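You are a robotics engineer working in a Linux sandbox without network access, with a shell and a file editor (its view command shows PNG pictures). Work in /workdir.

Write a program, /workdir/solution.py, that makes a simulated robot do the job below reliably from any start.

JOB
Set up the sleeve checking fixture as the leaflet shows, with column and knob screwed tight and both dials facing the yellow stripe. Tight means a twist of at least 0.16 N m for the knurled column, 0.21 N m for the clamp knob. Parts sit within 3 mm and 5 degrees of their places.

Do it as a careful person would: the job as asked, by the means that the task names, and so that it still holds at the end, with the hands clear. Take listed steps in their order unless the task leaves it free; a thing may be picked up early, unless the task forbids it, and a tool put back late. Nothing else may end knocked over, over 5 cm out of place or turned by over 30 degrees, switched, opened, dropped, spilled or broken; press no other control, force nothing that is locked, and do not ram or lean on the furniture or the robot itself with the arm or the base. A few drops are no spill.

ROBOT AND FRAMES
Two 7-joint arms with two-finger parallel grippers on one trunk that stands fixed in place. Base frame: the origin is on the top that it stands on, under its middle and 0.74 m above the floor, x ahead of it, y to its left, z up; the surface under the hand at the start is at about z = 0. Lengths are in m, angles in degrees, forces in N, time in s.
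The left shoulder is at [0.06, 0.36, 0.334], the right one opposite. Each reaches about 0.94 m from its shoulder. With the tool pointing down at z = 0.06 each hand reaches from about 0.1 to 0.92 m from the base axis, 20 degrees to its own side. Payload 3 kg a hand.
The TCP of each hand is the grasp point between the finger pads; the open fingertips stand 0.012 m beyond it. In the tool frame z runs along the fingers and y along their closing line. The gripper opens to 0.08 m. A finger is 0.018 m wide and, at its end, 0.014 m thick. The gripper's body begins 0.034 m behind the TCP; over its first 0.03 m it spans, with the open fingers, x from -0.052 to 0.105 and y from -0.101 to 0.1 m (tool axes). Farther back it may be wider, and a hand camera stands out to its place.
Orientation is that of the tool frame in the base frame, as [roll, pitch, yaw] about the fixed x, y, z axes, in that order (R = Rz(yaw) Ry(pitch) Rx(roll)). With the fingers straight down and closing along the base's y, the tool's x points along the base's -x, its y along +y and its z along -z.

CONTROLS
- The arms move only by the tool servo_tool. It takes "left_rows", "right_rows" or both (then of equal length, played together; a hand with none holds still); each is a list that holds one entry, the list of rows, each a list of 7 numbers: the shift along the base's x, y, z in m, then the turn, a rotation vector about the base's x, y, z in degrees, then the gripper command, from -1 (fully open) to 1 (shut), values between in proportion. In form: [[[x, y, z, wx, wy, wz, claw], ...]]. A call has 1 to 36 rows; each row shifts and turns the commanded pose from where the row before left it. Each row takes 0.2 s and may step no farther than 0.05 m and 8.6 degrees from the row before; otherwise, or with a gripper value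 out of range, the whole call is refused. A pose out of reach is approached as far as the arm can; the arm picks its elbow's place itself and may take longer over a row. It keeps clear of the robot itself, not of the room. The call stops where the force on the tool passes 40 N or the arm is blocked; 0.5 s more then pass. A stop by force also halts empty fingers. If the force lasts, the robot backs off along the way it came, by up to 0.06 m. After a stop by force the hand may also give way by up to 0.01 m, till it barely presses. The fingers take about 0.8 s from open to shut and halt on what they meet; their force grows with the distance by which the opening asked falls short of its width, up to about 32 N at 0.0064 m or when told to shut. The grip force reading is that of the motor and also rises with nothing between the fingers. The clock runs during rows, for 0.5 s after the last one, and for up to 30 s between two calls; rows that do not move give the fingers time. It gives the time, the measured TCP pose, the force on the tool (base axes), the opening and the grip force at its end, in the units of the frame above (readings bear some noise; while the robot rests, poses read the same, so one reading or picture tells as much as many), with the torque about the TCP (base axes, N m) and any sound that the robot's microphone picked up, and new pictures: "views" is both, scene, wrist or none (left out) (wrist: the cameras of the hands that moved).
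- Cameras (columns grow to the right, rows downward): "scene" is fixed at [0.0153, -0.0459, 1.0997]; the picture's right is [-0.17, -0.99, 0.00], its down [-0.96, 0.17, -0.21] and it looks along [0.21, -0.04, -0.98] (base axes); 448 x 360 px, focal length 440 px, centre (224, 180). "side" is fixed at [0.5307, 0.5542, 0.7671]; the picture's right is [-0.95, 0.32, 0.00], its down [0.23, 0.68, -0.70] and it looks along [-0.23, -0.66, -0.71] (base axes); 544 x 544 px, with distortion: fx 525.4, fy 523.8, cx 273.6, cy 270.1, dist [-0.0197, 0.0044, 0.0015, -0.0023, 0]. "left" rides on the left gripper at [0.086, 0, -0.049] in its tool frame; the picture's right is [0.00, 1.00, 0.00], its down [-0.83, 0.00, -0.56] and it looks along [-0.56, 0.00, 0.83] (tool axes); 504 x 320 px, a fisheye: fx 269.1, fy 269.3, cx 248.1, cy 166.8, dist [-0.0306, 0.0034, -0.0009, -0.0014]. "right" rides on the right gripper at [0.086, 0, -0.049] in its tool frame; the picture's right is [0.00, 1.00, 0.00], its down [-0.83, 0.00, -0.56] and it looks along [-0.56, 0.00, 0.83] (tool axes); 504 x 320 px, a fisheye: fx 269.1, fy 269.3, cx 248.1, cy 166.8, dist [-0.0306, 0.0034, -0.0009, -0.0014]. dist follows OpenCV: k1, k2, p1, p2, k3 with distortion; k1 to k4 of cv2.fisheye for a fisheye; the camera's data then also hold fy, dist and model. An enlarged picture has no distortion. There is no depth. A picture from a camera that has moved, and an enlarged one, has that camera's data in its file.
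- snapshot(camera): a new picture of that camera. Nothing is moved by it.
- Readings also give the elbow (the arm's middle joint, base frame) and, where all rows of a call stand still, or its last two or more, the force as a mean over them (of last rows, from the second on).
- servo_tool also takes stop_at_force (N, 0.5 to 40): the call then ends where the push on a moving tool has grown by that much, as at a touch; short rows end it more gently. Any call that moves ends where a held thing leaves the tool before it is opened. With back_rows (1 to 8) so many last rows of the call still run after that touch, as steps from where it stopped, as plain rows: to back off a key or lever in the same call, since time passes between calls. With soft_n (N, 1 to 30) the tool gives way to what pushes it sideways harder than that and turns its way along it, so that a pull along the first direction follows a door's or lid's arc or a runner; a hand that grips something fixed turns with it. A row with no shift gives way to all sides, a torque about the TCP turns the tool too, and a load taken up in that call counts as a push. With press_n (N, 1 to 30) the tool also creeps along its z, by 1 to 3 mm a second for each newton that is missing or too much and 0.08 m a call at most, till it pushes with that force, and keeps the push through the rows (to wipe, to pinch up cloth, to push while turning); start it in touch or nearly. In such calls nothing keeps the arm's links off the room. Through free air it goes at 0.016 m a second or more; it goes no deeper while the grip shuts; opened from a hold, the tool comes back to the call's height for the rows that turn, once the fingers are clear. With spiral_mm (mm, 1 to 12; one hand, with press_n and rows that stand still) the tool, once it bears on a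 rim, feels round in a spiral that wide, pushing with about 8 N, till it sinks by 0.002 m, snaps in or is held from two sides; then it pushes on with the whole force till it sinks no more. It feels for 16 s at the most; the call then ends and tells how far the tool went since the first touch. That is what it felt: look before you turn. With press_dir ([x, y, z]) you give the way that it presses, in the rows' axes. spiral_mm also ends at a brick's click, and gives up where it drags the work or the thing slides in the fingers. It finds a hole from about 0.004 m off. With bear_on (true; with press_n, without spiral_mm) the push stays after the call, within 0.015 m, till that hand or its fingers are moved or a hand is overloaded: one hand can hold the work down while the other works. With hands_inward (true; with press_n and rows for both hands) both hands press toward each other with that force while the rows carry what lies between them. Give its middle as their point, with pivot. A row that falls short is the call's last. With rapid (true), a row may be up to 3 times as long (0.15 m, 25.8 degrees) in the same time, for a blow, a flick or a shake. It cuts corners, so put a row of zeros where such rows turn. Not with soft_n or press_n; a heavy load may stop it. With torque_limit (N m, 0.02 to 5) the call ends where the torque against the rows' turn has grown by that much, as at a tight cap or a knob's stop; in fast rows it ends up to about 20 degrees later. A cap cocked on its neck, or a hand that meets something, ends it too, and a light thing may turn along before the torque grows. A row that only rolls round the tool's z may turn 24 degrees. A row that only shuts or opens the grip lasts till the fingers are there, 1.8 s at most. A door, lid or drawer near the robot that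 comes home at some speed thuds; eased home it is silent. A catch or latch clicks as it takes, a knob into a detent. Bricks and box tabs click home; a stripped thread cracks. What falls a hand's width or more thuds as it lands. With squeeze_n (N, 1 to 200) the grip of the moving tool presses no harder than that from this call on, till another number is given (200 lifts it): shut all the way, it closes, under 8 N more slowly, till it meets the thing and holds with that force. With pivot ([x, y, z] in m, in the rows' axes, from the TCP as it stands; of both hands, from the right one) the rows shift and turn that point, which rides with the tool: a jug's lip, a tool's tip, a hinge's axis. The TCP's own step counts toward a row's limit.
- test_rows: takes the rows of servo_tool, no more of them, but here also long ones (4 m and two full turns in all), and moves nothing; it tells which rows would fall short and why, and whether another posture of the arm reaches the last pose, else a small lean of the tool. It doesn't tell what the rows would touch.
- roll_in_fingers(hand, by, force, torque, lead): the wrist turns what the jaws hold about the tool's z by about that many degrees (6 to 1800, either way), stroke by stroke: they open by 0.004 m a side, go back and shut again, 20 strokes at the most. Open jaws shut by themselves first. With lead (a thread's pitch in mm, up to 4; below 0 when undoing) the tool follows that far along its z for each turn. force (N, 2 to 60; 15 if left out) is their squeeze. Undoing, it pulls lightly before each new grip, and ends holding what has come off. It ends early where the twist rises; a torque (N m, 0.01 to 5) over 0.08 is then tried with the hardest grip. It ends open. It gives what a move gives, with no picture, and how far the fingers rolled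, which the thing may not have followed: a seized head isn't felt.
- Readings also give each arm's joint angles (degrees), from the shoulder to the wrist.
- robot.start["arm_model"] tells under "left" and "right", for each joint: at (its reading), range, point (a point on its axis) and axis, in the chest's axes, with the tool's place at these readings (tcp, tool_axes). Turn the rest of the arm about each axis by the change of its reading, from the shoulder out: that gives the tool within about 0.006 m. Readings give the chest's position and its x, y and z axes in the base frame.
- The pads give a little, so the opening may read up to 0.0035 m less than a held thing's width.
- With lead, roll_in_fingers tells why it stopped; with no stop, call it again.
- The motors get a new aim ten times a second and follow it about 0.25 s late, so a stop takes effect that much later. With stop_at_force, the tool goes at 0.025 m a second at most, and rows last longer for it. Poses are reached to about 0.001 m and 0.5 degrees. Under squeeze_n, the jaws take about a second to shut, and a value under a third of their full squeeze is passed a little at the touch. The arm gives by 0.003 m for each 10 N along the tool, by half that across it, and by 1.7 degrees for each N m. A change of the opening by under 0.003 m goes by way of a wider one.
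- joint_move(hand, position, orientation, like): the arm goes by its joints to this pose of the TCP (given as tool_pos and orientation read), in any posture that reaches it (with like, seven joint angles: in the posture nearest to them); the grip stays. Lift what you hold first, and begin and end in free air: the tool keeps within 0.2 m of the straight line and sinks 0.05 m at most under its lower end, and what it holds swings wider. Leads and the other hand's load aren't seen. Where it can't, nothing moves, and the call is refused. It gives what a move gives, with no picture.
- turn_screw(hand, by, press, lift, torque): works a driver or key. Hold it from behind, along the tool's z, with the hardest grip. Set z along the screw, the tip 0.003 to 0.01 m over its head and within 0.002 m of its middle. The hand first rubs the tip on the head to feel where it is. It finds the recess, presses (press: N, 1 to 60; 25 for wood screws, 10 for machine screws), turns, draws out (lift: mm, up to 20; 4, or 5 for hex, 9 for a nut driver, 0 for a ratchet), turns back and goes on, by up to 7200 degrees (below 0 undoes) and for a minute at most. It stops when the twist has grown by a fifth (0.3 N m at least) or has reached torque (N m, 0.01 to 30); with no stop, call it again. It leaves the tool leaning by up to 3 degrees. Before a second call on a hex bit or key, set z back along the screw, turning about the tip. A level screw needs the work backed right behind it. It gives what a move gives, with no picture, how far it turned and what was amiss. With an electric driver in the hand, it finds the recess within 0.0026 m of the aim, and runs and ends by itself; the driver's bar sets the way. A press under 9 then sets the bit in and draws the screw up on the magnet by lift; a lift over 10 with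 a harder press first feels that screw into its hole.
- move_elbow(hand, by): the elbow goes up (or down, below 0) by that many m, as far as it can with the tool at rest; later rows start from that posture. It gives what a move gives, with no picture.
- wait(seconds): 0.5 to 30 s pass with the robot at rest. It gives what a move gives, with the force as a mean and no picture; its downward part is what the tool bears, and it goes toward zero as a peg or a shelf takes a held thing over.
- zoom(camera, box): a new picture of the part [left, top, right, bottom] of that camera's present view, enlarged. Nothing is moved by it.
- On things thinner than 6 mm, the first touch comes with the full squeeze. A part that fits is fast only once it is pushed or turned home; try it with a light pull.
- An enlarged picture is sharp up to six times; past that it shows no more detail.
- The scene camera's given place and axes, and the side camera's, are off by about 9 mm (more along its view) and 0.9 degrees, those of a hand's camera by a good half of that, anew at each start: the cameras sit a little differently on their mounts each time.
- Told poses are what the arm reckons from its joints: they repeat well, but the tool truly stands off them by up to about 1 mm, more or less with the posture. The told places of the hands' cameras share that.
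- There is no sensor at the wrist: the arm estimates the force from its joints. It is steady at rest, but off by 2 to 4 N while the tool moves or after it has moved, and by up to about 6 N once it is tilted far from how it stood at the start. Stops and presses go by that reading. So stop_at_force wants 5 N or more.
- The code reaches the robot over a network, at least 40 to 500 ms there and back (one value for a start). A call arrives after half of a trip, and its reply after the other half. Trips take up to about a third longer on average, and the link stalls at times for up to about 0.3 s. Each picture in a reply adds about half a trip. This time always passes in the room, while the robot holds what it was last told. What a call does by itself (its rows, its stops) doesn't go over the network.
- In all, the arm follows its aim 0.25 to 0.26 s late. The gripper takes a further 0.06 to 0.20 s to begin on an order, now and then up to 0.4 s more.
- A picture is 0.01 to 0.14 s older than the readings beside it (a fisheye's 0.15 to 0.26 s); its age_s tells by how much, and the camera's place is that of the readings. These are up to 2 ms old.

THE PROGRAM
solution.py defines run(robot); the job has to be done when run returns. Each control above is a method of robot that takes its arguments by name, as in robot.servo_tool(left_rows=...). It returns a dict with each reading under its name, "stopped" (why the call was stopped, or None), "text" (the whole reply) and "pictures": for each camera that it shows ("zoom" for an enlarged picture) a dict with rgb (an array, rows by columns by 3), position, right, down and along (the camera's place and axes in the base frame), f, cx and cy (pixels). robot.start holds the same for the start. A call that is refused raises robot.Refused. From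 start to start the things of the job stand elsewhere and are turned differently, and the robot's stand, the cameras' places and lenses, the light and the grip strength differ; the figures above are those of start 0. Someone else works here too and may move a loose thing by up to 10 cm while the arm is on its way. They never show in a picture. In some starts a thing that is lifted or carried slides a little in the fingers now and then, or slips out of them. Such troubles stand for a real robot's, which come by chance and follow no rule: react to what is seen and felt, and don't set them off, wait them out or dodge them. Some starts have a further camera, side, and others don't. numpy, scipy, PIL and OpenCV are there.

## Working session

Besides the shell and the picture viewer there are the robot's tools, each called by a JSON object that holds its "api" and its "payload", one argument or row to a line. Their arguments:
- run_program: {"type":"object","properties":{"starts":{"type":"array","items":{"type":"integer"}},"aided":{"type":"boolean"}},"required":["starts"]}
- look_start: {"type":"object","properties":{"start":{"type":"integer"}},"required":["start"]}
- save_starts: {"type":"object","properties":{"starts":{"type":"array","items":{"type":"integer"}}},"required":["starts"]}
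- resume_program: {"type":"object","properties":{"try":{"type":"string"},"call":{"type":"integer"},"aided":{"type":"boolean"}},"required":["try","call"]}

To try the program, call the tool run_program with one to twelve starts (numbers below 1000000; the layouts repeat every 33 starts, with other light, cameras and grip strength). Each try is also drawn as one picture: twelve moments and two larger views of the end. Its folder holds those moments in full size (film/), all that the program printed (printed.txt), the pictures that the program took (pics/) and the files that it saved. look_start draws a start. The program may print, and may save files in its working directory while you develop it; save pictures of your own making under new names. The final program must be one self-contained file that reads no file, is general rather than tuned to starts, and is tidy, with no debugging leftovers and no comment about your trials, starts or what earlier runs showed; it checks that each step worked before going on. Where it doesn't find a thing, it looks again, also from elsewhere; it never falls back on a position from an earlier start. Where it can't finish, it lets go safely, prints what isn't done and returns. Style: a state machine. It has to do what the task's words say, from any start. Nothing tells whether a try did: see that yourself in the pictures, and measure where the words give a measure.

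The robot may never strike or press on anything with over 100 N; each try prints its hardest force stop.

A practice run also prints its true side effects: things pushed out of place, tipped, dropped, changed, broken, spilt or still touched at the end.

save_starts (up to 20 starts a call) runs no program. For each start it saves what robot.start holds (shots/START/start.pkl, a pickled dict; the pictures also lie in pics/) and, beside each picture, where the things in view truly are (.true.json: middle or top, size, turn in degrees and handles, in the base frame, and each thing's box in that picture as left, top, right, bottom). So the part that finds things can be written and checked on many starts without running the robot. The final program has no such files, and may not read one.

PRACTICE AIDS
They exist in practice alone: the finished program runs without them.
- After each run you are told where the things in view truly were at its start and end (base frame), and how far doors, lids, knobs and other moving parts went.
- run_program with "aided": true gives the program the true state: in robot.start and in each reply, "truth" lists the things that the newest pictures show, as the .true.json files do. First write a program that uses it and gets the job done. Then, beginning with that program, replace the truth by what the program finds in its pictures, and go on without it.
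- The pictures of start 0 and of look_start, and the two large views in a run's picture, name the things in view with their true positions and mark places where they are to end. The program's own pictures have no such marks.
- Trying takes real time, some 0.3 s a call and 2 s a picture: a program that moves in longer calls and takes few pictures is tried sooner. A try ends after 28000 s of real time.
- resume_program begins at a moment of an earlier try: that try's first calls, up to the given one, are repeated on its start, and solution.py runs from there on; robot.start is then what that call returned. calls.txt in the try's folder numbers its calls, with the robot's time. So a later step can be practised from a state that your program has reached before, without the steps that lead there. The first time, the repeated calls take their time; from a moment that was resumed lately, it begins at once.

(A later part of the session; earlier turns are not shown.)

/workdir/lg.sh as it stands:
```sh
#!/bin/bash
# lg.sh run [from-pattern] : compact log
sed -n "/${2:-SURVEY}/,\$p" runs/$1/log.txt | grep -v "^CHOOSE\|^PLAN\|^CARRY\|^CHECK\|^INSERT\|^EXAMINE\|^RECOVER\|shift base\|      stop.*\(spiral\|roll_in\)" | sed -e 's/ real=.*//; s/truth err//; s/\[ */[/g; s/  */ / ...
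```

View /workdir/tmp/o.png

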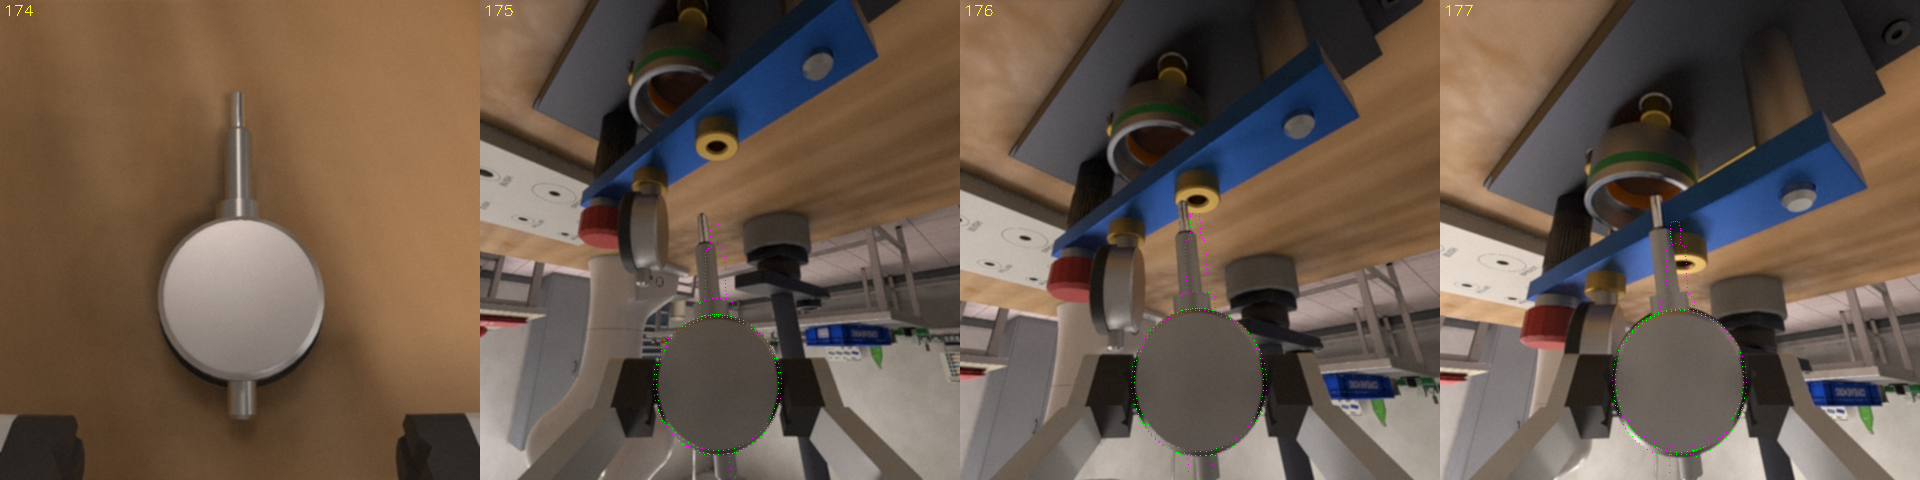

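```bash
cd /workdir && ./lg.sh 035_start98 "TAKE washer" | grep -v "^ shift\|^ hold\|^ down" | cut -c1-150 | awk '!(s[$0]++)' | sed -n 8,60p; echo; ./lg.sh 035_start90 "examine washer" | grep -v "^ shift\|^ hold\|^ down" | grep -B6 -A10 "no way" | cut -c1-130 | head -40
```

```text
 examine washer 0.68 [0.474 -0.273 0.005] -> [0.4757 -0.2694 0.0087] tilt 22 [134, 135] [134, 135] False | [-0.3 -0.4 0.7] tilt 23 yaw -16.0
 examine washer 0.69 [0.476 -0.269 0.009] -> [0.4757 -0.2693 0.0087] tilt 22 [136, 137] [136, 137] False | [-0.3 -0.3 0.7] tilt 23 yaw -16.0
TAKE washer t=1328
 plan right tilt -20 cost 10.6 open 8.0 to_seat True pad [-1.7 0. 15.4] leave [0.3395 0.0386 0.1059]
 closed 24.9 [0.7 0.3 1.9]
 seated washer [-0.2 -0.1 0.3] 0.1 0.55 [0.9] [141] | [-0.4 0.8 1.5] tilt 0 yaw 59.0
 examine knob 0.61 [0.172 -0.359 0.012] -> [0.1724 -0.3591 0.0112] tilt 2 [142, 143] [142, 143] False | [-0.6 -0.1 1.2] tilt 0 yaw 38.0
TAKE knob t=1385
 plan right tilt 0.0 cost 8.4 open 3.1 to_seat False pad [-12.4 0. 22.4] leave [0.1634 0.0273 0.0242]
 closed 0.0 [-0.1 -2.1 -0.3]
 missed [-0.4 0.5 -1.4]
 examine knob 0.02 [0.172 -0.359 0.011] -> [0.176 -0.3546 0.0225] tilt 137 [145, 146] [145, 146] False | [36. 14.4 12.5] tilt 0 yaw 111.0
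SEARCH knob t=1441
 candidate knob 0.7 [0.143 -0.371 0.019] | [2.8 -2.2 9. ] tilt 0 yaw 111.0
 examine knob 0.69 [0.143 -0.371 0.019] -> [0.1402 -0.3697 0.0112] tilt 1 [149, 150] [149, 150] False | [0.2 -0.7 1.2] tilt 0 yaw 111.0
 examine knob 0.65 [0.139 -0.37 0.01 ] -> [0.1398 -0.3703 0.0106] tilt 2 [151, 152] [151, 152] False | [-0.2 -1.3 0.6] tilt 0 yaw 111.0
 examine dial 0.65 [0.179 -0.443 0.014] -> [0.1795 -0.4423 0.0156] tilt 71 [153, 154] [153, 154] False | [-0.5 -1.3 -0.4] tilt 72 yaw -78.0
TAKE dial t=1522
 plan right tilt 0.0 cost 1.3 open 9.0 to_seat False pad [-23.6 -59.5 16.2] leave [0.5219 -0.5163 0.0268]
 closed 43.1 [0.2 -1.1 2.3]
SET_DOWN dial t=1566
 examine knob 0.66 [0.139 -0.371 0.01 ] -> [0.1398 -0.3699 0.0104] tilt 1 [157, 158] [157, 158] False | [-0.2 -0.9 0.4] tilt 0 yaw 111.0
 !! PLAN there is no way to grip the knob
 examine knob 0.63 [0.139 -0.37 0.01 ] -> [0.1397 -0.3703 0.0101] tilt 2 [159, 160] [159, 160] False | [-0.3 -1.3 0.1] tilt 0 yaw 111.0
 examine knob 0.64 [0.14 -0.37 0.01] -> [0.1398 -0.3702 0.0101] tilt 2 [161, 162] [161, 162] False | [-0.2 -1.2 0.1] tilt 0 yaw 111.0
 examine knob 0.64 [0.14 -0.37 0.01] -> [0.14 -0.3702 0.0103] tilt 2 [163, 164] [163, 164] False | [-0. -1.2 0.3] tilt 0 yaw 111.0
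 examine knob 0.65 [0.14 -0.37 0.01] -> [0.1403 -0.3701 0.0106] tilt 0 [165, 166] [165, 166] False | [0.3 -1.1 0.6] tilt 0 yaw 111.0
 examine knob 0.67 [0.14 -0.37 0.01] -> [0.1398 -0.3698 0.0107] tilt 1 [167, 168] [167, 168] False | [-0.2 -0.8 0.7] tilt 0 yaw 111.0
SEARCH knob t=1748
 examine knob 0.66 [0.139 -0.37 0.01 ] -> [0.1401 -0.3699 0.0108] tilt 1 [241, 242] [241, 242] False | [0.1 -0.9 0.8] tilt 0 yaw 111.0
 examine knob 0.64 [0.139 -0.37 0.01 ] -> [0.1396 -0.3704 0.0104] tilt 2 [243, 244] [243, 244] False | [-0.4 -1.4 0.4] tilt 0 yaw 111.0
 examine knob 0.65 [0.139 -0.371 0.01 ] -> [0.1398 -0.3702 0.0101] tilt 2 [245, 246] [245, 246] False | [-0.2 -1.2 0.1] tilt 0 yaw 111.0
GIVE_UP knob t=2270
END 1808

 examine bridge 0.78 [0.475 -0.355 0.014] -> [0.4738 -0.3541 0.0134] tilt 0 [118, 119] [118, 119] False | [-0.2 -0.1 -0.6] tilt 0 
TAKE bridge t=980
 plan right tilt 0 cost 4.6 open 4.5 to_seat True pad [14. -0. 15.] leave [0.3386 -0.0165 0.095 ]
 closed 27.8 [0.1 1.1 0.2]
 seated bridge [0.1 0.2 0.3] 0.3 0.77 [0.9] [123] | [-1.2 -0.3 0.2] tilt 0 yaw 90.0
 examine washer 0.63 [0.048 0.446 0.003] -> [0.0475 0.4481 0.0038] tilt 135 [124, 125, 126] [124, 126] False | [-4.195e+02 7.921e+
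 !! PLAN there is no way to grip the washer
 examine washer 0.64 [0.048 0.448 0.004] -> [0.0464 0.4501 0.0057] tilt 45 [127, 128, 129] [128, 129] False | [-420.6 794.1 1.7] t
 !! PLAN there is no way to grip the washer
 examine washer 0.69 [0.046 0.45 0.006] -> [0.0476 0.4479 0.0039] tilt 45 [130, 131, 132] [130, 132] False | [-4.194e+02 7.919e+02
 !! PLAN there is no way to grip the washer
 examine washer 0.64 [0.048 0.448 0.004] -> [0.0477 0.4487 0.0042] tilt 45 [133, 134, 135] [133, 135] False | [-4.193e+02 7.927e+0
 !! PLAN there is no way to grip the washer
 examine washer 0.68 [0.048 0.449 0.004] -> [0.048 0.4473 0.0033] tilt 45 [136, 137, 138] [137, 138] False | [-4.190e+02 7.913e+02
 !! PLAN there is no way to grip the washer
SEARCH washer t=1098
 candidate washer 0.62 [0.467 -0.343 0.005] | [-0.1 1.2 1. ] tilt 0 yaw 54.0
 examine washer 0.71 [0.467 -0.343 0.005] -> [0.4676 -0.344 0.0054] tilt 0 [140, 141] [140, 141] False | [0.6 0. 1.4] tilt 0 yaw 5
 examine washer 0.71 [0.468 -0.345 0.004] -> [0.4676 -0.3438 0.0055] tilt 0 [142, 143] [142, 143] False | [0.6 0.2 1.5] tilt 0 yaw
TAKE washer t=1131
 plan right tilt 0 cost 2.5 open 8.0 to_seat True pad [0. 0. 13.5] leave [0.3385 0.0455 0.1055]
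 closed 25.2 [-1.9 1.9 1.3]
 seated washer [-0.1 -0.1 0.4] 0.2 0.65 [0.91] [147] | [-1.2 1.4 -0.1] tilt 0 yaw -36.0
 examine knob 0.59 [0.489 -0.112 0.011] -> [0.4889 -0.1122 0.0113] tilt 2 [148, 149] [148, 149] False | [-1.1 -0.2 1.3] tilt 0 yaw
TAKE knob t=1184
```

```bash
cd /workdir && ls && wc -l src/*.py && cat build.sh
```

```text
__pycache__
bak
build.sh
devhooks.py
devlib.py
dryall.sh
dv.py
ed.py
exp.py
fake.py
lg.sh
mont.py
old
pics
rep.py
runs
shots
solution.py
src
start0
t1.py
t2.py
t3.py
t4.py
t5.py
tmp
    99 src/a_head.py
   219 src/b_shapes.py
   109 src/bb_parts.py
   133 src/c_arm.py
   316 src/d_vision.py
   242 src/f_hand.py
   205 src/g_cell.py
   319 src/h_find.py
   135 src/i_survey.py
   417 src/j_plan.py
   473 src/k_job.py
  2667 total
#!/bin/bash
# build.sh dev|final
cd /workdir
if [ "$1" = final ]; then cat src/*.py | grep -v '#dev$' > solution.py; else cat src/*.py devhooks.py > solution.py; fi
python3 -m py_compile solution.py && wc -l solution.py
```

```bash
cd /workdir && cat src/k_job.py
```

```text
# ---------------------------------------------------------------- close checks

def seen_shift(picture, thing, blockers):
    """How far off its believed place one picture shows a thing, or None if it isn't there."""
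    offsets = [np.zeros(3), *(1.5 * MM * heading(degrees) for degrees in range(0, 360, 60))]
    fit = CloseFit(thing.shape, [shifted(thing.pose, offset) for offset in offsets], [picture], blockers,
              (0.5, 0.5, 0.02, 1, 1, 1.5) if thing.shape.loose else FIXED, samples=400)
    fit.guesses[:] = thing.pose
    fit.refine(2.5, 1.2, 0.5).keep(1, 3.5 * MM)
    shift = fit.middles(fit.as_seen(0))[0] - thing.middle
    log('    shift', thing.kind, (shift * 1e3).round(1), round(fit.score[0], 2), picture.n)  #dev
    return shift if fit.score[0] > FAINT_FIT else None


def seen_hold(hand, picture, blockers):
    """The held part's pose in the tool's frame as the picture shows it, or None. A small slip is tried first."""
    for xs, zs, turns, least in (((-4, 0, 4), (-3, 0, 3, 7), (-24, -12, -5, 0, 5, 12, 24), FAINT_FIT),
                                 ((-10, 0, 10), (-10, 0, 10), range(0, 360, 15), FAIR_FIT)):
        guesses = [hand.tool @ pose((x * MM, 0, z * MM), turn(Y, degrees)) @ hand.hold
                   for x, z, degrees in itertools.product(xs, zs, turns)]
        fit = CloseFit(hand.held.shape, guesses, [picture], blockers, (3, 0.3, 3, 1, 15, 1.5), hand.tool[:3, :3], 80)
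        fit.refine(2.5, 1.2).keep(8)
        fit.guesses[:], fit.samples = hand.tool @ hand.hold if least == FAINT_FIT else fit.poses, 400
        fit.refine(0.8, 0.4).keep(1)
        hold = inverse(hand.tool) @ fit.as_seen(0)[0]
        log('    hold', hand.held.kind, ((apply(hold, hand.held.shape.middle) - apply(hand.hold, hand.held.shape.middle)) * 1e3).round(1), np.degrees(rotation_vector(hold[:3, :3] @ hand.hold[:3, :3].T)).round(1), round(fit.score[0], 2), picture.n, round(hand.opening * 1e3, 1))  #dev
        if fit.score[0] > least:
            return hold
    return None


def seen_in_seat(seat, thing, pictures, blockers):
    """The part's pose as the pictures show it in or over its seat, or None."""
    homes, yaw_spread = [seat.pose], 1
    if seat.kind == "dial":
        homes, yaw_spread = pose(seat.pose[:3, 3], upright(thing.pose)[:3, :3]) @ SPINS[::2], 15
    guesses = [raised(home, height * MM) for home in homes for height in (0, 2, 4, 6, 8, 11)]
    fit = CloseFit(thing.shape, guesses, pictures, blockers, (0.7, 0.7, 6, 2, 2, yaw_spread), samples=300)
    fit.refine(2, 1, 0.5).keep(1)
    log('    seated', seat.kind, ((fit.middles(fit.poses)[0] - apply(seat.pose, thing.shape.middle)) * 1e3).round(1), round(angle(fit.poses[0][:3, 2], Z), 1), round(fit.score[0], 2), fit.edge_scores()[1].round(2), [p.n for p in pictures], TRUTH(thing))  #dev
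    return fit.poses[0] if fit.score[0] > FAINT_FIT else None


def is_home(seat, T):
    middle = SHAPES[seat.kind].middle
    return distance(apply(T, middle), apply(seat.pose, middle)) < 2.2 * MM and lean(T) < 4


def steady(picture, cell, base):
    """Corrects a picture's place so that it shows the base just where it stands."""
    shift = seen_shift(picture, base, cell.solids(but=[base]))
    if shift is not None:
        picture.correction, picture.doubt = picture.correction - shift, 0.3 * MM


# ---------------------------------------------------------------- the job

THREAD_PITCH = 1.5
TRIES_PER_SEAT = 14
MOST_SETBACKS = 40


class State(Enum):
    SURVEY = auto()
    CHOOSE = auto()
    SEARCH = auto()
    EXAMINE = auto()
    PLAN = auto()
    TAKE = auto()
    CARRY = auto()
    SET_DOWN = auto()
    INSERT = auto()
    SCREW = auto()
    CHECK = auto()
    FACE_DIALS = auto()
    REVIEW = auto()
    RECOVER = auto()
    GIVE_UP = auto()
    DONE = auto()


class Job:
    """The state machine. Each state is a method that returns the next state."""

    def __init__(self, robot):
        self.robot, self.cell = robot, Cell(robot)
        self.base = self.seat = self.thing = self.move = None
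        self.to_seat = False
        self.last_seen = {}
        self.setbacks = 0
        self.trouble = "too many tries failed"

    def run(self):
        state = State.SURVEY
        while state is not State.DONE:
            log(state.name, self.thing and self.thing.kind, CLOCK(self))  #dev
            try:
                state = getattr(self, state.name.lower())()
            except (Setback, self.robot.Refused) as setback:
                self.trouble, self.setbacks = str(setback), self.setbacks + 1
                log('   !!', state.name, str(setback)[:150])  #dev
                if isinstance(setback, Slip):
                    self.cell.forget(setback.thing)
                    self.last_seen[setback.thing.kind] = setback.place
                state = State.DONE if state is State.GIVE_UP else State.RECOVER

    # ---- helpers

    def plan_seating(self, *ignoring):
        """A move of the part straight to its seat, as if these other parts were out of the way; or None."""
        cell, thing, seat = self.cell, self.thing, self.seat
        target = Site(thing.shape, seat.pose @ SPINS[::12 if seat.kind == "bridge" else 1],
                      cell.solids(but=[thing, *ignoring]) + cell.bounds(), depth=seat.depth * MM, drop=seat.drop * MM)
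        families = GRIPS[thing.kind]
        if seat.twist:
            families = [[grip for grip in families[0] if abs(grip.tool[0, 3]) < 0.1 * MM]]
        return plan_move(cell, thing, taking_site(cell, thing, ignoring), target, families, ignoring)

    def neighbours(self, *places):
        """The other loose parts near these places, the nearest first."""
        gaps = {other: min(distance(other.middle, place) for place in places) - other.shape.radius
                for other in self.cell.loose_parts() if other is not self.thing}
        return sorted((other for other in gaps if gaps[other] < 0.14), key=gaps.get)

    def turn_to(self, in_the_way):
        """Goes on with one of these parts instead, unless all have been turned to too often."""
        other = min(in_the_way, key=lambda each: each.shifts, default=None)
        if other is None or other.shifts > 2:
            return False
        other.shifts += 1
        self.thing = other
        return True

    def go_above(self, hand, path):
        """Travels to the free end of a path of tool poses, in a posture from which the arm can follow it.

        The path's other end is shunned from now on, unless the work there is done.
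        """
        q, cost = stances(hand, [tool.reshape(1, 4, 4) for tool in path], self.cell.obstacles(hand, but=[self.thing]))
        hand.shunned.append(path[0].reshape(4, 4))
        if not np.isfinite(cost[0]):
            raise Setback(f"the {hand.name} arm does not reach there")
        self.cell.travel(hand, q[0])

    def withdraw(self, hand):
        hand.slide(hovering(hand.tool, hand.carried_balls(), 0.045), stride=0.02)

    def lift(self, hand):
        """Lifts the held part, gently at first, and a little away from a stand that it touches."""
        sidesteps = 5 * MM * np.array([0 * X, *map(heading, range(0, 360, 45))])
        skin = apply(hand.tool @ hand.hold, hand.held.shape.skin)
        room = clearance(self.cell.fixed[1:], skin + sidesteps[:, None], 0, 5 * MM)
        hand.slide(shifted(hand.tool, sidesteps[room.argmax()] + 0.02 * Z), stride=0.005)
        self.withdraw(hand)

    def let_go(self, hand):
        thing, hand.held = hand.held, None
        thing.pose = hand.tool @ hand.hold
        hand.set_opening(hand.held_width + 6 * MM)
        self.withdraw(hand)

    def close_on(self, thing, move, path, squeeze=200):
        """Goes down the path and shuts the fingers on the part; False if that fails."""
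        hand = move.hand
        self.go_above(hand, path)
        hand.set_opening(move.opening)
        hand.creep(backed_off(move.taking))
        picture = self.cell.picture(hand, thing.middle, thing.shape.radius + 0.015)
        shift = seen_shift(picture, thing, self.cell.solids(but=[thing]))
        if shift is not None:
            taking = shifted(move.taking, shift * [1, 1, 0])
            hand.slide(backed_off(taking, 0.8 * STAND_OFF))
            hand.slide(taking, stop_at_force=10)
            if hand.at(taking):
                hand.set_opening(0.0, squeeze_n=squeeze)
                log('    closed', round(hand.opening * 1e3, 1), np.round(hand.reading('wrist_force'), 1))  #dev
                if hand.pinches(move.grip.width) and hand.opening < move.grip.width + (2 if self.to_seat else 6) * MM:
                    hand.shunned.pop()
                    return True
                hand.set_opening(move.opening)
            log('    missed', ((inverse(taking) @ hand.tool)[:3, 3] * 1e3).round(1))  #dev
            hand.slide(backed_off(taking), stride=0.015)
        self.withdraw(hand)
        return False

    def look_at_hold(self, hand):
        """Takes a picture of the held part and what is under it, and notes how it sits in the fingers."""
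        shape = hand.held.shape
        picture = self.cell.picture(hand, apply(hand.tool @ hand.hold, shape.middle) - 0.012 * Z, shape.radius + 0.03)
        hold = seen_hold(hand, picture, self.cell.solids())
        if hold is not None:
            hand.hold = hold
        return picture

    def confirm(self, seat, thing, least_views=1):
        """Looks at a seat from up to three sides, and notes whether the part is home in it."""
        middle, pictures = apply(seat.pose, thing.shape.middle), []
        for view in range(1, 4):
            picture = self.cell.look(middle, max(0.07, thing.shape.radius + 0.02), 0.27, (42, 54, 66), pictures, thing)
            if picture:
                steady(picture, self.cell, self.base)
                pictures.append(picture)
            if pictures and view >= least_views:
                seen = seen_in_seat(seat, thing, pictures, self.cell.solids(but=[thing]))
                if seen is not None and is_home(seat, seen):
                    return self.fill(seat, thing, seen)
        seat.filled_by, thing.fitted = None, False
        return False

    @staticmethod
    def fill(seat, thing, seen):
        thing.pose = pose(seat.pose[:3, 3], upright(seen)[:3, :3]) if seat.kind == "dial" else seat.pose
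        seat.filled_by, thing.fitted = thing, True
        return True

    def on_thread(self):
        return bool(self.seat.twist and np.isfinite(self.seat.height_of(self.thing)))

    # ---- states

    def survey(self):
        self.cell.rise()
        self.base = survey(self.cell)
        return State.CHOOSE

    def choose(self):
        """Takes up the first seat that is still empty, and a part for it."""
        self.seat = next((seat for seat in self.cell.seats if seat.filled_by is None), None)
        if self.seat is None:
            return State.FACE_DIALS
        self.seat.tries += 1
        if self.seat.tries > TRIES_PER_SEAT:
            self.trouble = f"the {self.seat.kind} could not be put in its place"
            return State.GIVE_UP
        parts = [thing for thing in self.cell.loose_parts() if thing.kind == self.seat.kind]
        if all(thing.doubtful for thing in parts) and (not parts or self.seat.tries % 5 == 1):
            return State.SEARCH
        self.thing = min(parts, key=lambda thing: (thing.doubtful, distance(thing.middle, self.seat.pose[:3, 3])
                                                   + 0.3 * thing.mishaps))
        return State.EXAMINE

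    def search(self):
        search(self.cell, self.seat.kind, self.last_seen.get(self.seat.kind))
        if any(thing.kind == self.seat.kind for thing in self.cell.loose_parts()):
            return State.CHOOSE
        self.trouble = f"no {self.seat.kind} was found"
        return State.GIVE_UP

    def examine(self):
        thing, seat, place = self.thing, self.seat, self.thing.middle
        if not examine(self.cell, thing):
            self.last_seen[thing.kind] = place
            find_parts(self.cell, list(filter(None, [overview(self.cell, place * [1, 1, 0])])), [thing.kind])
            return State.CHOOSE
        if not seat.twist and np.isfinite(seat.height_of(thing)) and is_home(seat, thing.pose):
            self.fill(seat, thing, thing.pose)
            return State.CHOOSE
        return State.PLAN

    def plan(self):
        """Plans a move to the seat; failing that, one that clears the way or gives a better grip."""
        cell, thing, seat = self.cell, self.thing, self.seat
        loose = cell.loose_parts()
        in_the_way = in_contact(thing, thing.pose, loose, (0.008, 0.02, 0.04), -2.5 * MM)
        if not in_the_way and thing.kind == seat.kind:
            in_the_way = in_contact(thing, seat.pose, loose, (0.0, 0.02, 0.04), 1 * MM)
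            self.move, self.to_seat = None if in_the_way else self.plan_seating(), True
            if self.move:
                return State.TAKE
            near = self.neighbours(thing.middle, seat.pose[:3, 3])
            if not in_the_way and near and self.plan_seating(*near):
                in_the_way = [other for other in near if self.plan_seating(other)] or near
        if self.turn_to(in_the_way):
            return State.EXAMINE
        self.move, self.to_seat = None if self.on_thread() else plan_setting_down(cell, thing), False
        if self.move:
            return State.TAKE
        thing.mishaps += 1
        for hand in cell.hands:
            hand.shunned.clear()
        if self.turn_to(self.neighbours(thing.middle)):
            return State.EXAMINE
        raise Setback(f"there is no way to grip the {thing.kind}")

    def take(self):
        move, thing, hand = self.move, self.thing, self.move.hand
        log('    plan', hand.name, 'tilt', move.grip.tilt, 'cost', round(move.cost, 1), 'open', round((move.opening - move.grip.width) * 500, 1), 'to_seat', self.to_seat, 'pad', (inverse(move.grip.tool)[:3, 3] * 1e3).round(1), 'leave', move.leaving[:3, 3].round(4))  #dev
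        if not self.close_on(thing, move, taking_site(self.cell, thing).path(move.taking, move.grip)):
            thing.mishaps += 1
            return State.CHOOSE
        hand.hold, hand.held_width = inverse(move.grip.tool), max(move.grip.width, hand.opening)
        if self.on_thread():
            return State.SCREW
        hand.held = thing
        self.lift(hand)
        return State.CARRY

    def carry(self):
        """Brings the part over its target, and makes sure that it can be left there as it now sits."""
        move, hand = self.move, self.move.hand
        for _ in range(2):
            grip = Grip(inverse(hand.hold), hand.held_width, 0.0, 0.0)
            self.go_above(hand, move.target.path(move.leaving, grip))
            hand.shunned.pop()
            self.look_at_hold(hand)
            move.leaving = plan_leaving(self.cell, hand, move.target)
            if move.leaving is None:
                raise Setback(f"the {self.thing.kind} has shifted too far in the fingers")
            if np.linalg.norm(rotation_vector(move.leaving[:3, :3] @ hand.tool[:3, :3].T)) < 0.2:
                break
        return State.INSERT if self.to_seat else State.SET_DOWN

    def set_down(self):
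        hand, leaving = self.move.hand, self.move.leaving
        hand.shunned.append(leaving)
        hand.slide(pose(np.r_[leaving[:2, 3], hand.tool[2, 3]], leaving[:3, :3]))
        touched = hand.slide(raised(leaving, 0.015), stop_at_force=14)
        if not hand.at(raised(leaving, 0.015), 30 * MM if touched else 4 * MM, 4):
            raise Setback(f"the {hand.name} hand was held up")
        if not touched:
            hand.slide(raised(leaving, -2.5 * MM), stride=0.002, stop_at_force=6)
        hand.shunned.pop()
        self.let_go(hand)
        return State.CHOOSE

    def line_up(self):
        """Brings the part just over its seat and looks at both; the tool's pose that then puts it home."""
        seat, hand, leaving = self.seat, self.move.hand, self.move.leaving
        seated = pose(seat.pose[:3, 3], (leaving @ hand.hold)[:3, :3])
        receiver = min(self.cell.of_kind(seat.receiver), key=lambda thing: distance(thing.middle, seated[:3, 3]))
        hand.slide(pose(np.r_[leaving[:2, 3], hand.tool[2, 3]], leaving[:3, :3]))
        hand.creep(raised(seated @ inverse(hand.hold), (seat.depth + 6) * MM))
        shift = seen_shift(self.look_at_hold(hand), receiver,
                           self.cell.solids(but=[receiver]) + hand.held.shape.placed(hand.tool @ hand.hold))
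        return shifted(seated, 0 * Z if shift is None else shift * [1, 1, 0]) @ inverse(hand.hold)

    def lower(self, aim, drop):
        """Lowers the part and, where it stands on a rim, feels for the way in; True once it is in."""
        seat, hand = self.seat, self.move.hand
        depth = seat.depth * MM
        hand.slide(raised(aim, depth + 4 * MM), stride=0.003, twist=2)
        stopped = hand.slide(raised(aim, drop if drop > MM else -1.5 * MM), stride=0.003, stop_at_force=9)
        heights = [np.inf, (hand.tool @ hand.hold)[2, 3] - seat.pose[2, 3]]
        log('    down', round(heights[-1] * 1e3, 1), 'drop', round(drop * 1e3, 1), bool(stopped), ((hand.tool - aim)[:2, 3] * 1e3).round(1), np.round(hand.reading('wrist_force'), 1))  #dev
        inside = depth - 1.5 * MM if seat.twist else max(drop + 2.5 * MM, depth / 2)
        while inside < heights[-1] < heights[-2] - 3 * MM:
            hand.play([np.zeros(6)], press_n=10, spiral_mm=4 if heights[-1] > depth - 8 * MM else 2.5,
                      press_dir=[0, 0, -1])
            log('    spiral', round(((hand.tool @ hand.hold)[2, 3] - seat.pose[2, 3]) * 1e3, 1), ((hand.tool - aim)[:2, 3] * 1e3).round(1))  #dev
            self.look_at_hold(hand)
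            heights.append((hand.tool @ hand.hold)[2, 3] - seat.pose[2, 3])
        return -5 * MM < heights[-1] < inside + MM and lean(hand.tool @ hand.hold) < 12

    def insert(self):
        """Puts the part in its seat; where that fails, it is lifted for another go, and later gripped anew."""
        seat, move, hand = self.seat, self.move, self.move.hand
        drop = (move.leaving @ hand.hold)[2, 3] - seat.pose[2, 3]
        hand.shunned.append(move.leaving)
        aim = self.line_up()
        if hand.at(aim, seat.depth * MM + 0.02, 10) and self.lower(aim, drop):
            hand.shunned.pop()
            if seat.twist:
                return State.SCREW
            self.let_go(hand)
            return State.CHECK
        move.failures += 1
        if move.failures > 2:
            raise Setback(f"the {seat.kind} does not go in")
        self.lift(hand)
        return State.CARRY

    def screw(self):
        """Turns the part down two turns at a time, following it by sight, until it is home and bears the twist."""
        hand, seat, thing, grip = self.move.hand, self.seat, self.thing, self.move.grip
        thing.pose, hand.held = hand.tool @ hand.hold, None
        height, tight = thing.pose[2, 3] - seat.pose[2, 3], False
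        for _ in range(8):
            last_turns = height < 1.5 * THREAD_PITCH * MM
            reply = hand.call("roll_in_fingers", hand=hand.name, by=720, force=15, torque=1.4 * seat.twist,
                              lead=THREAD_PITCH * (0.3 if last_turns else 1))
            hand.set_opening(grip.width + 12 * MM)
            log('    roll', round(((hand.tool @ hand.hold)[2, 3] - seat.pose[2, 3]) * 1e3, 1), round(angle(hand.tool[:3, 2], -Z), 1), reply['stopped'], reply['fingers rolled'])  #dev
            picture = self.cell.picture(hand, thing.middle, thing.shape.radius + 0.03)
            seen = seen_in_seat(seat, thing, [picture], self.cell.solids(but=[thing]))
            height = max(0.0, height - 2 * THREAD_PITCH * MM if seen is None else seen[2, 3] - seat.pose[2, 3])
            thing.pose = raised(seat.pose, height)
            hand.slide(pose(thing.pose[:3, 3], upright(hand.tool @ inverse(grip.tool))[:3, :3]) @ grip.tool,
                       stride=0.003, twist=2)
            tight = last_turns and height < 2 * MM and hand.tighten() > 1.1 * seat.twist
            if tight:
                break
        self.withdraw(hand)
        if not tight:
            raise Setback(f"the {seat.kind} did not tighten")
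        return State.CHECK

    def check(self):
        self.confirm(self.seat, self.thing)
        return State.CHOOSE

    def face_dials(self):
        """Turns each dial in its bush until it is seen to face the stripe."""
        for seat in (seat for seat in self.cell.seats if seat.kind == "dial"):
            self.thing = dial = seat.filled_by
            if not self.confirm(seat, dial, 2):
                return State.CHOOSE
            log('    facing', round(angle(dial.pose[:3, 0], seat.pose[:3, 0]), 1))  #dev
            if angle(dial.pose[:3, 0], seat.pose[:3, 0]) > 2.5:
                seat.tries += 1
                if seat.tries > TRIES_PER_SEAT:
                    return State.GIVE_UP
                self.turn_dial(dial)
                return State.FACE_DIALS
        return State.REVIEW

    def turn_dial(self, dial):
        option = plan_turning(self.cell, dial, self.base.pose[:3, :3])
        if option is None:
            raise Setback("there is no way to turn the dial")
        move, path, degrees = option
        hand = move.hand
        log('    turn', hand.name, round(degrees), round(move.cost, 1))  #dev
        if self.close_on(dial, move, path, squeeze=12):
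            count = int(abs(degrees) / 6) + 1
            for done in range(0, count, 36):
                hand.play([np.r_[0, 0, 0, 0, 0, degrees / count]] * min(36, count - done))
            dial.pose = pose(dial.pose[:3, 3], upright(hand.tool @ inverse(move.grip.tool))[:3, :3])
            hand.set_opening(move.grip.width + 6 * MM)
            self.withdraw(hand)

    def review(self):
        """Makes sure that what the bridge doesn't lock in is still home, and takes the hands away."""
        for seat in self.cell.seats:
            if seat.kind in ("sleeve", "bridge", "knob") and not self.confirm(seat, seat.filled_by):
                return State.CHOOSE
        self.cell.rise()
        print("The fixture is set up.")
        return State.DONE

    def recover(self):
        """Gets the hands clear, and puts down what one of them still holds."""
        if self.setbacks > MOST_SETBACKS or (self.base is None and self.setbacks > 2):
            return State.GIVE_UP
        for hand in self.cell.hands:
            if hand.held is None and hand.asked_opening < hand.opening - 3 * MM:
                hand.set_opening(hand.opening + 8 * MM)
            if not self.cell.is_parked(hand):
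                self.withdraw(hand)
            if hand.held:
                self.thing, self.to_seat = hand.held, False
                self.thing.pose = hand.tool @ hand.hold
                for site in resting_sites(self.cell, self.thing, [hand], self.thing.pose):
                    self.move.target, self.move.leaving = site, plan_leaving(self.cell, hand, site)
                    if self.move.leaving is not None:
                        return State.CARRY
                return State.GIVE_UP
        return State.CHOOSE if self.base else State.SURVEY

    def give_up(self):
        undone = [seat.kind for seat in self.cell.seats if seat.filled_by is None]
        print(f"Not done: {', '.join(undone) or ('facing the dials' if self.base else 'anything')} ({self.trouble}).")
        for hand in self.cell.hands:
            if hand.held:
                hand.slide(raised(hand.tool, -hand.tool[2, 3]), stop_at_force=8)
                self.let_go(hand)
        self.cell.rise()
        return State.DONE


def run(robot):
    Job(robot).run()
```

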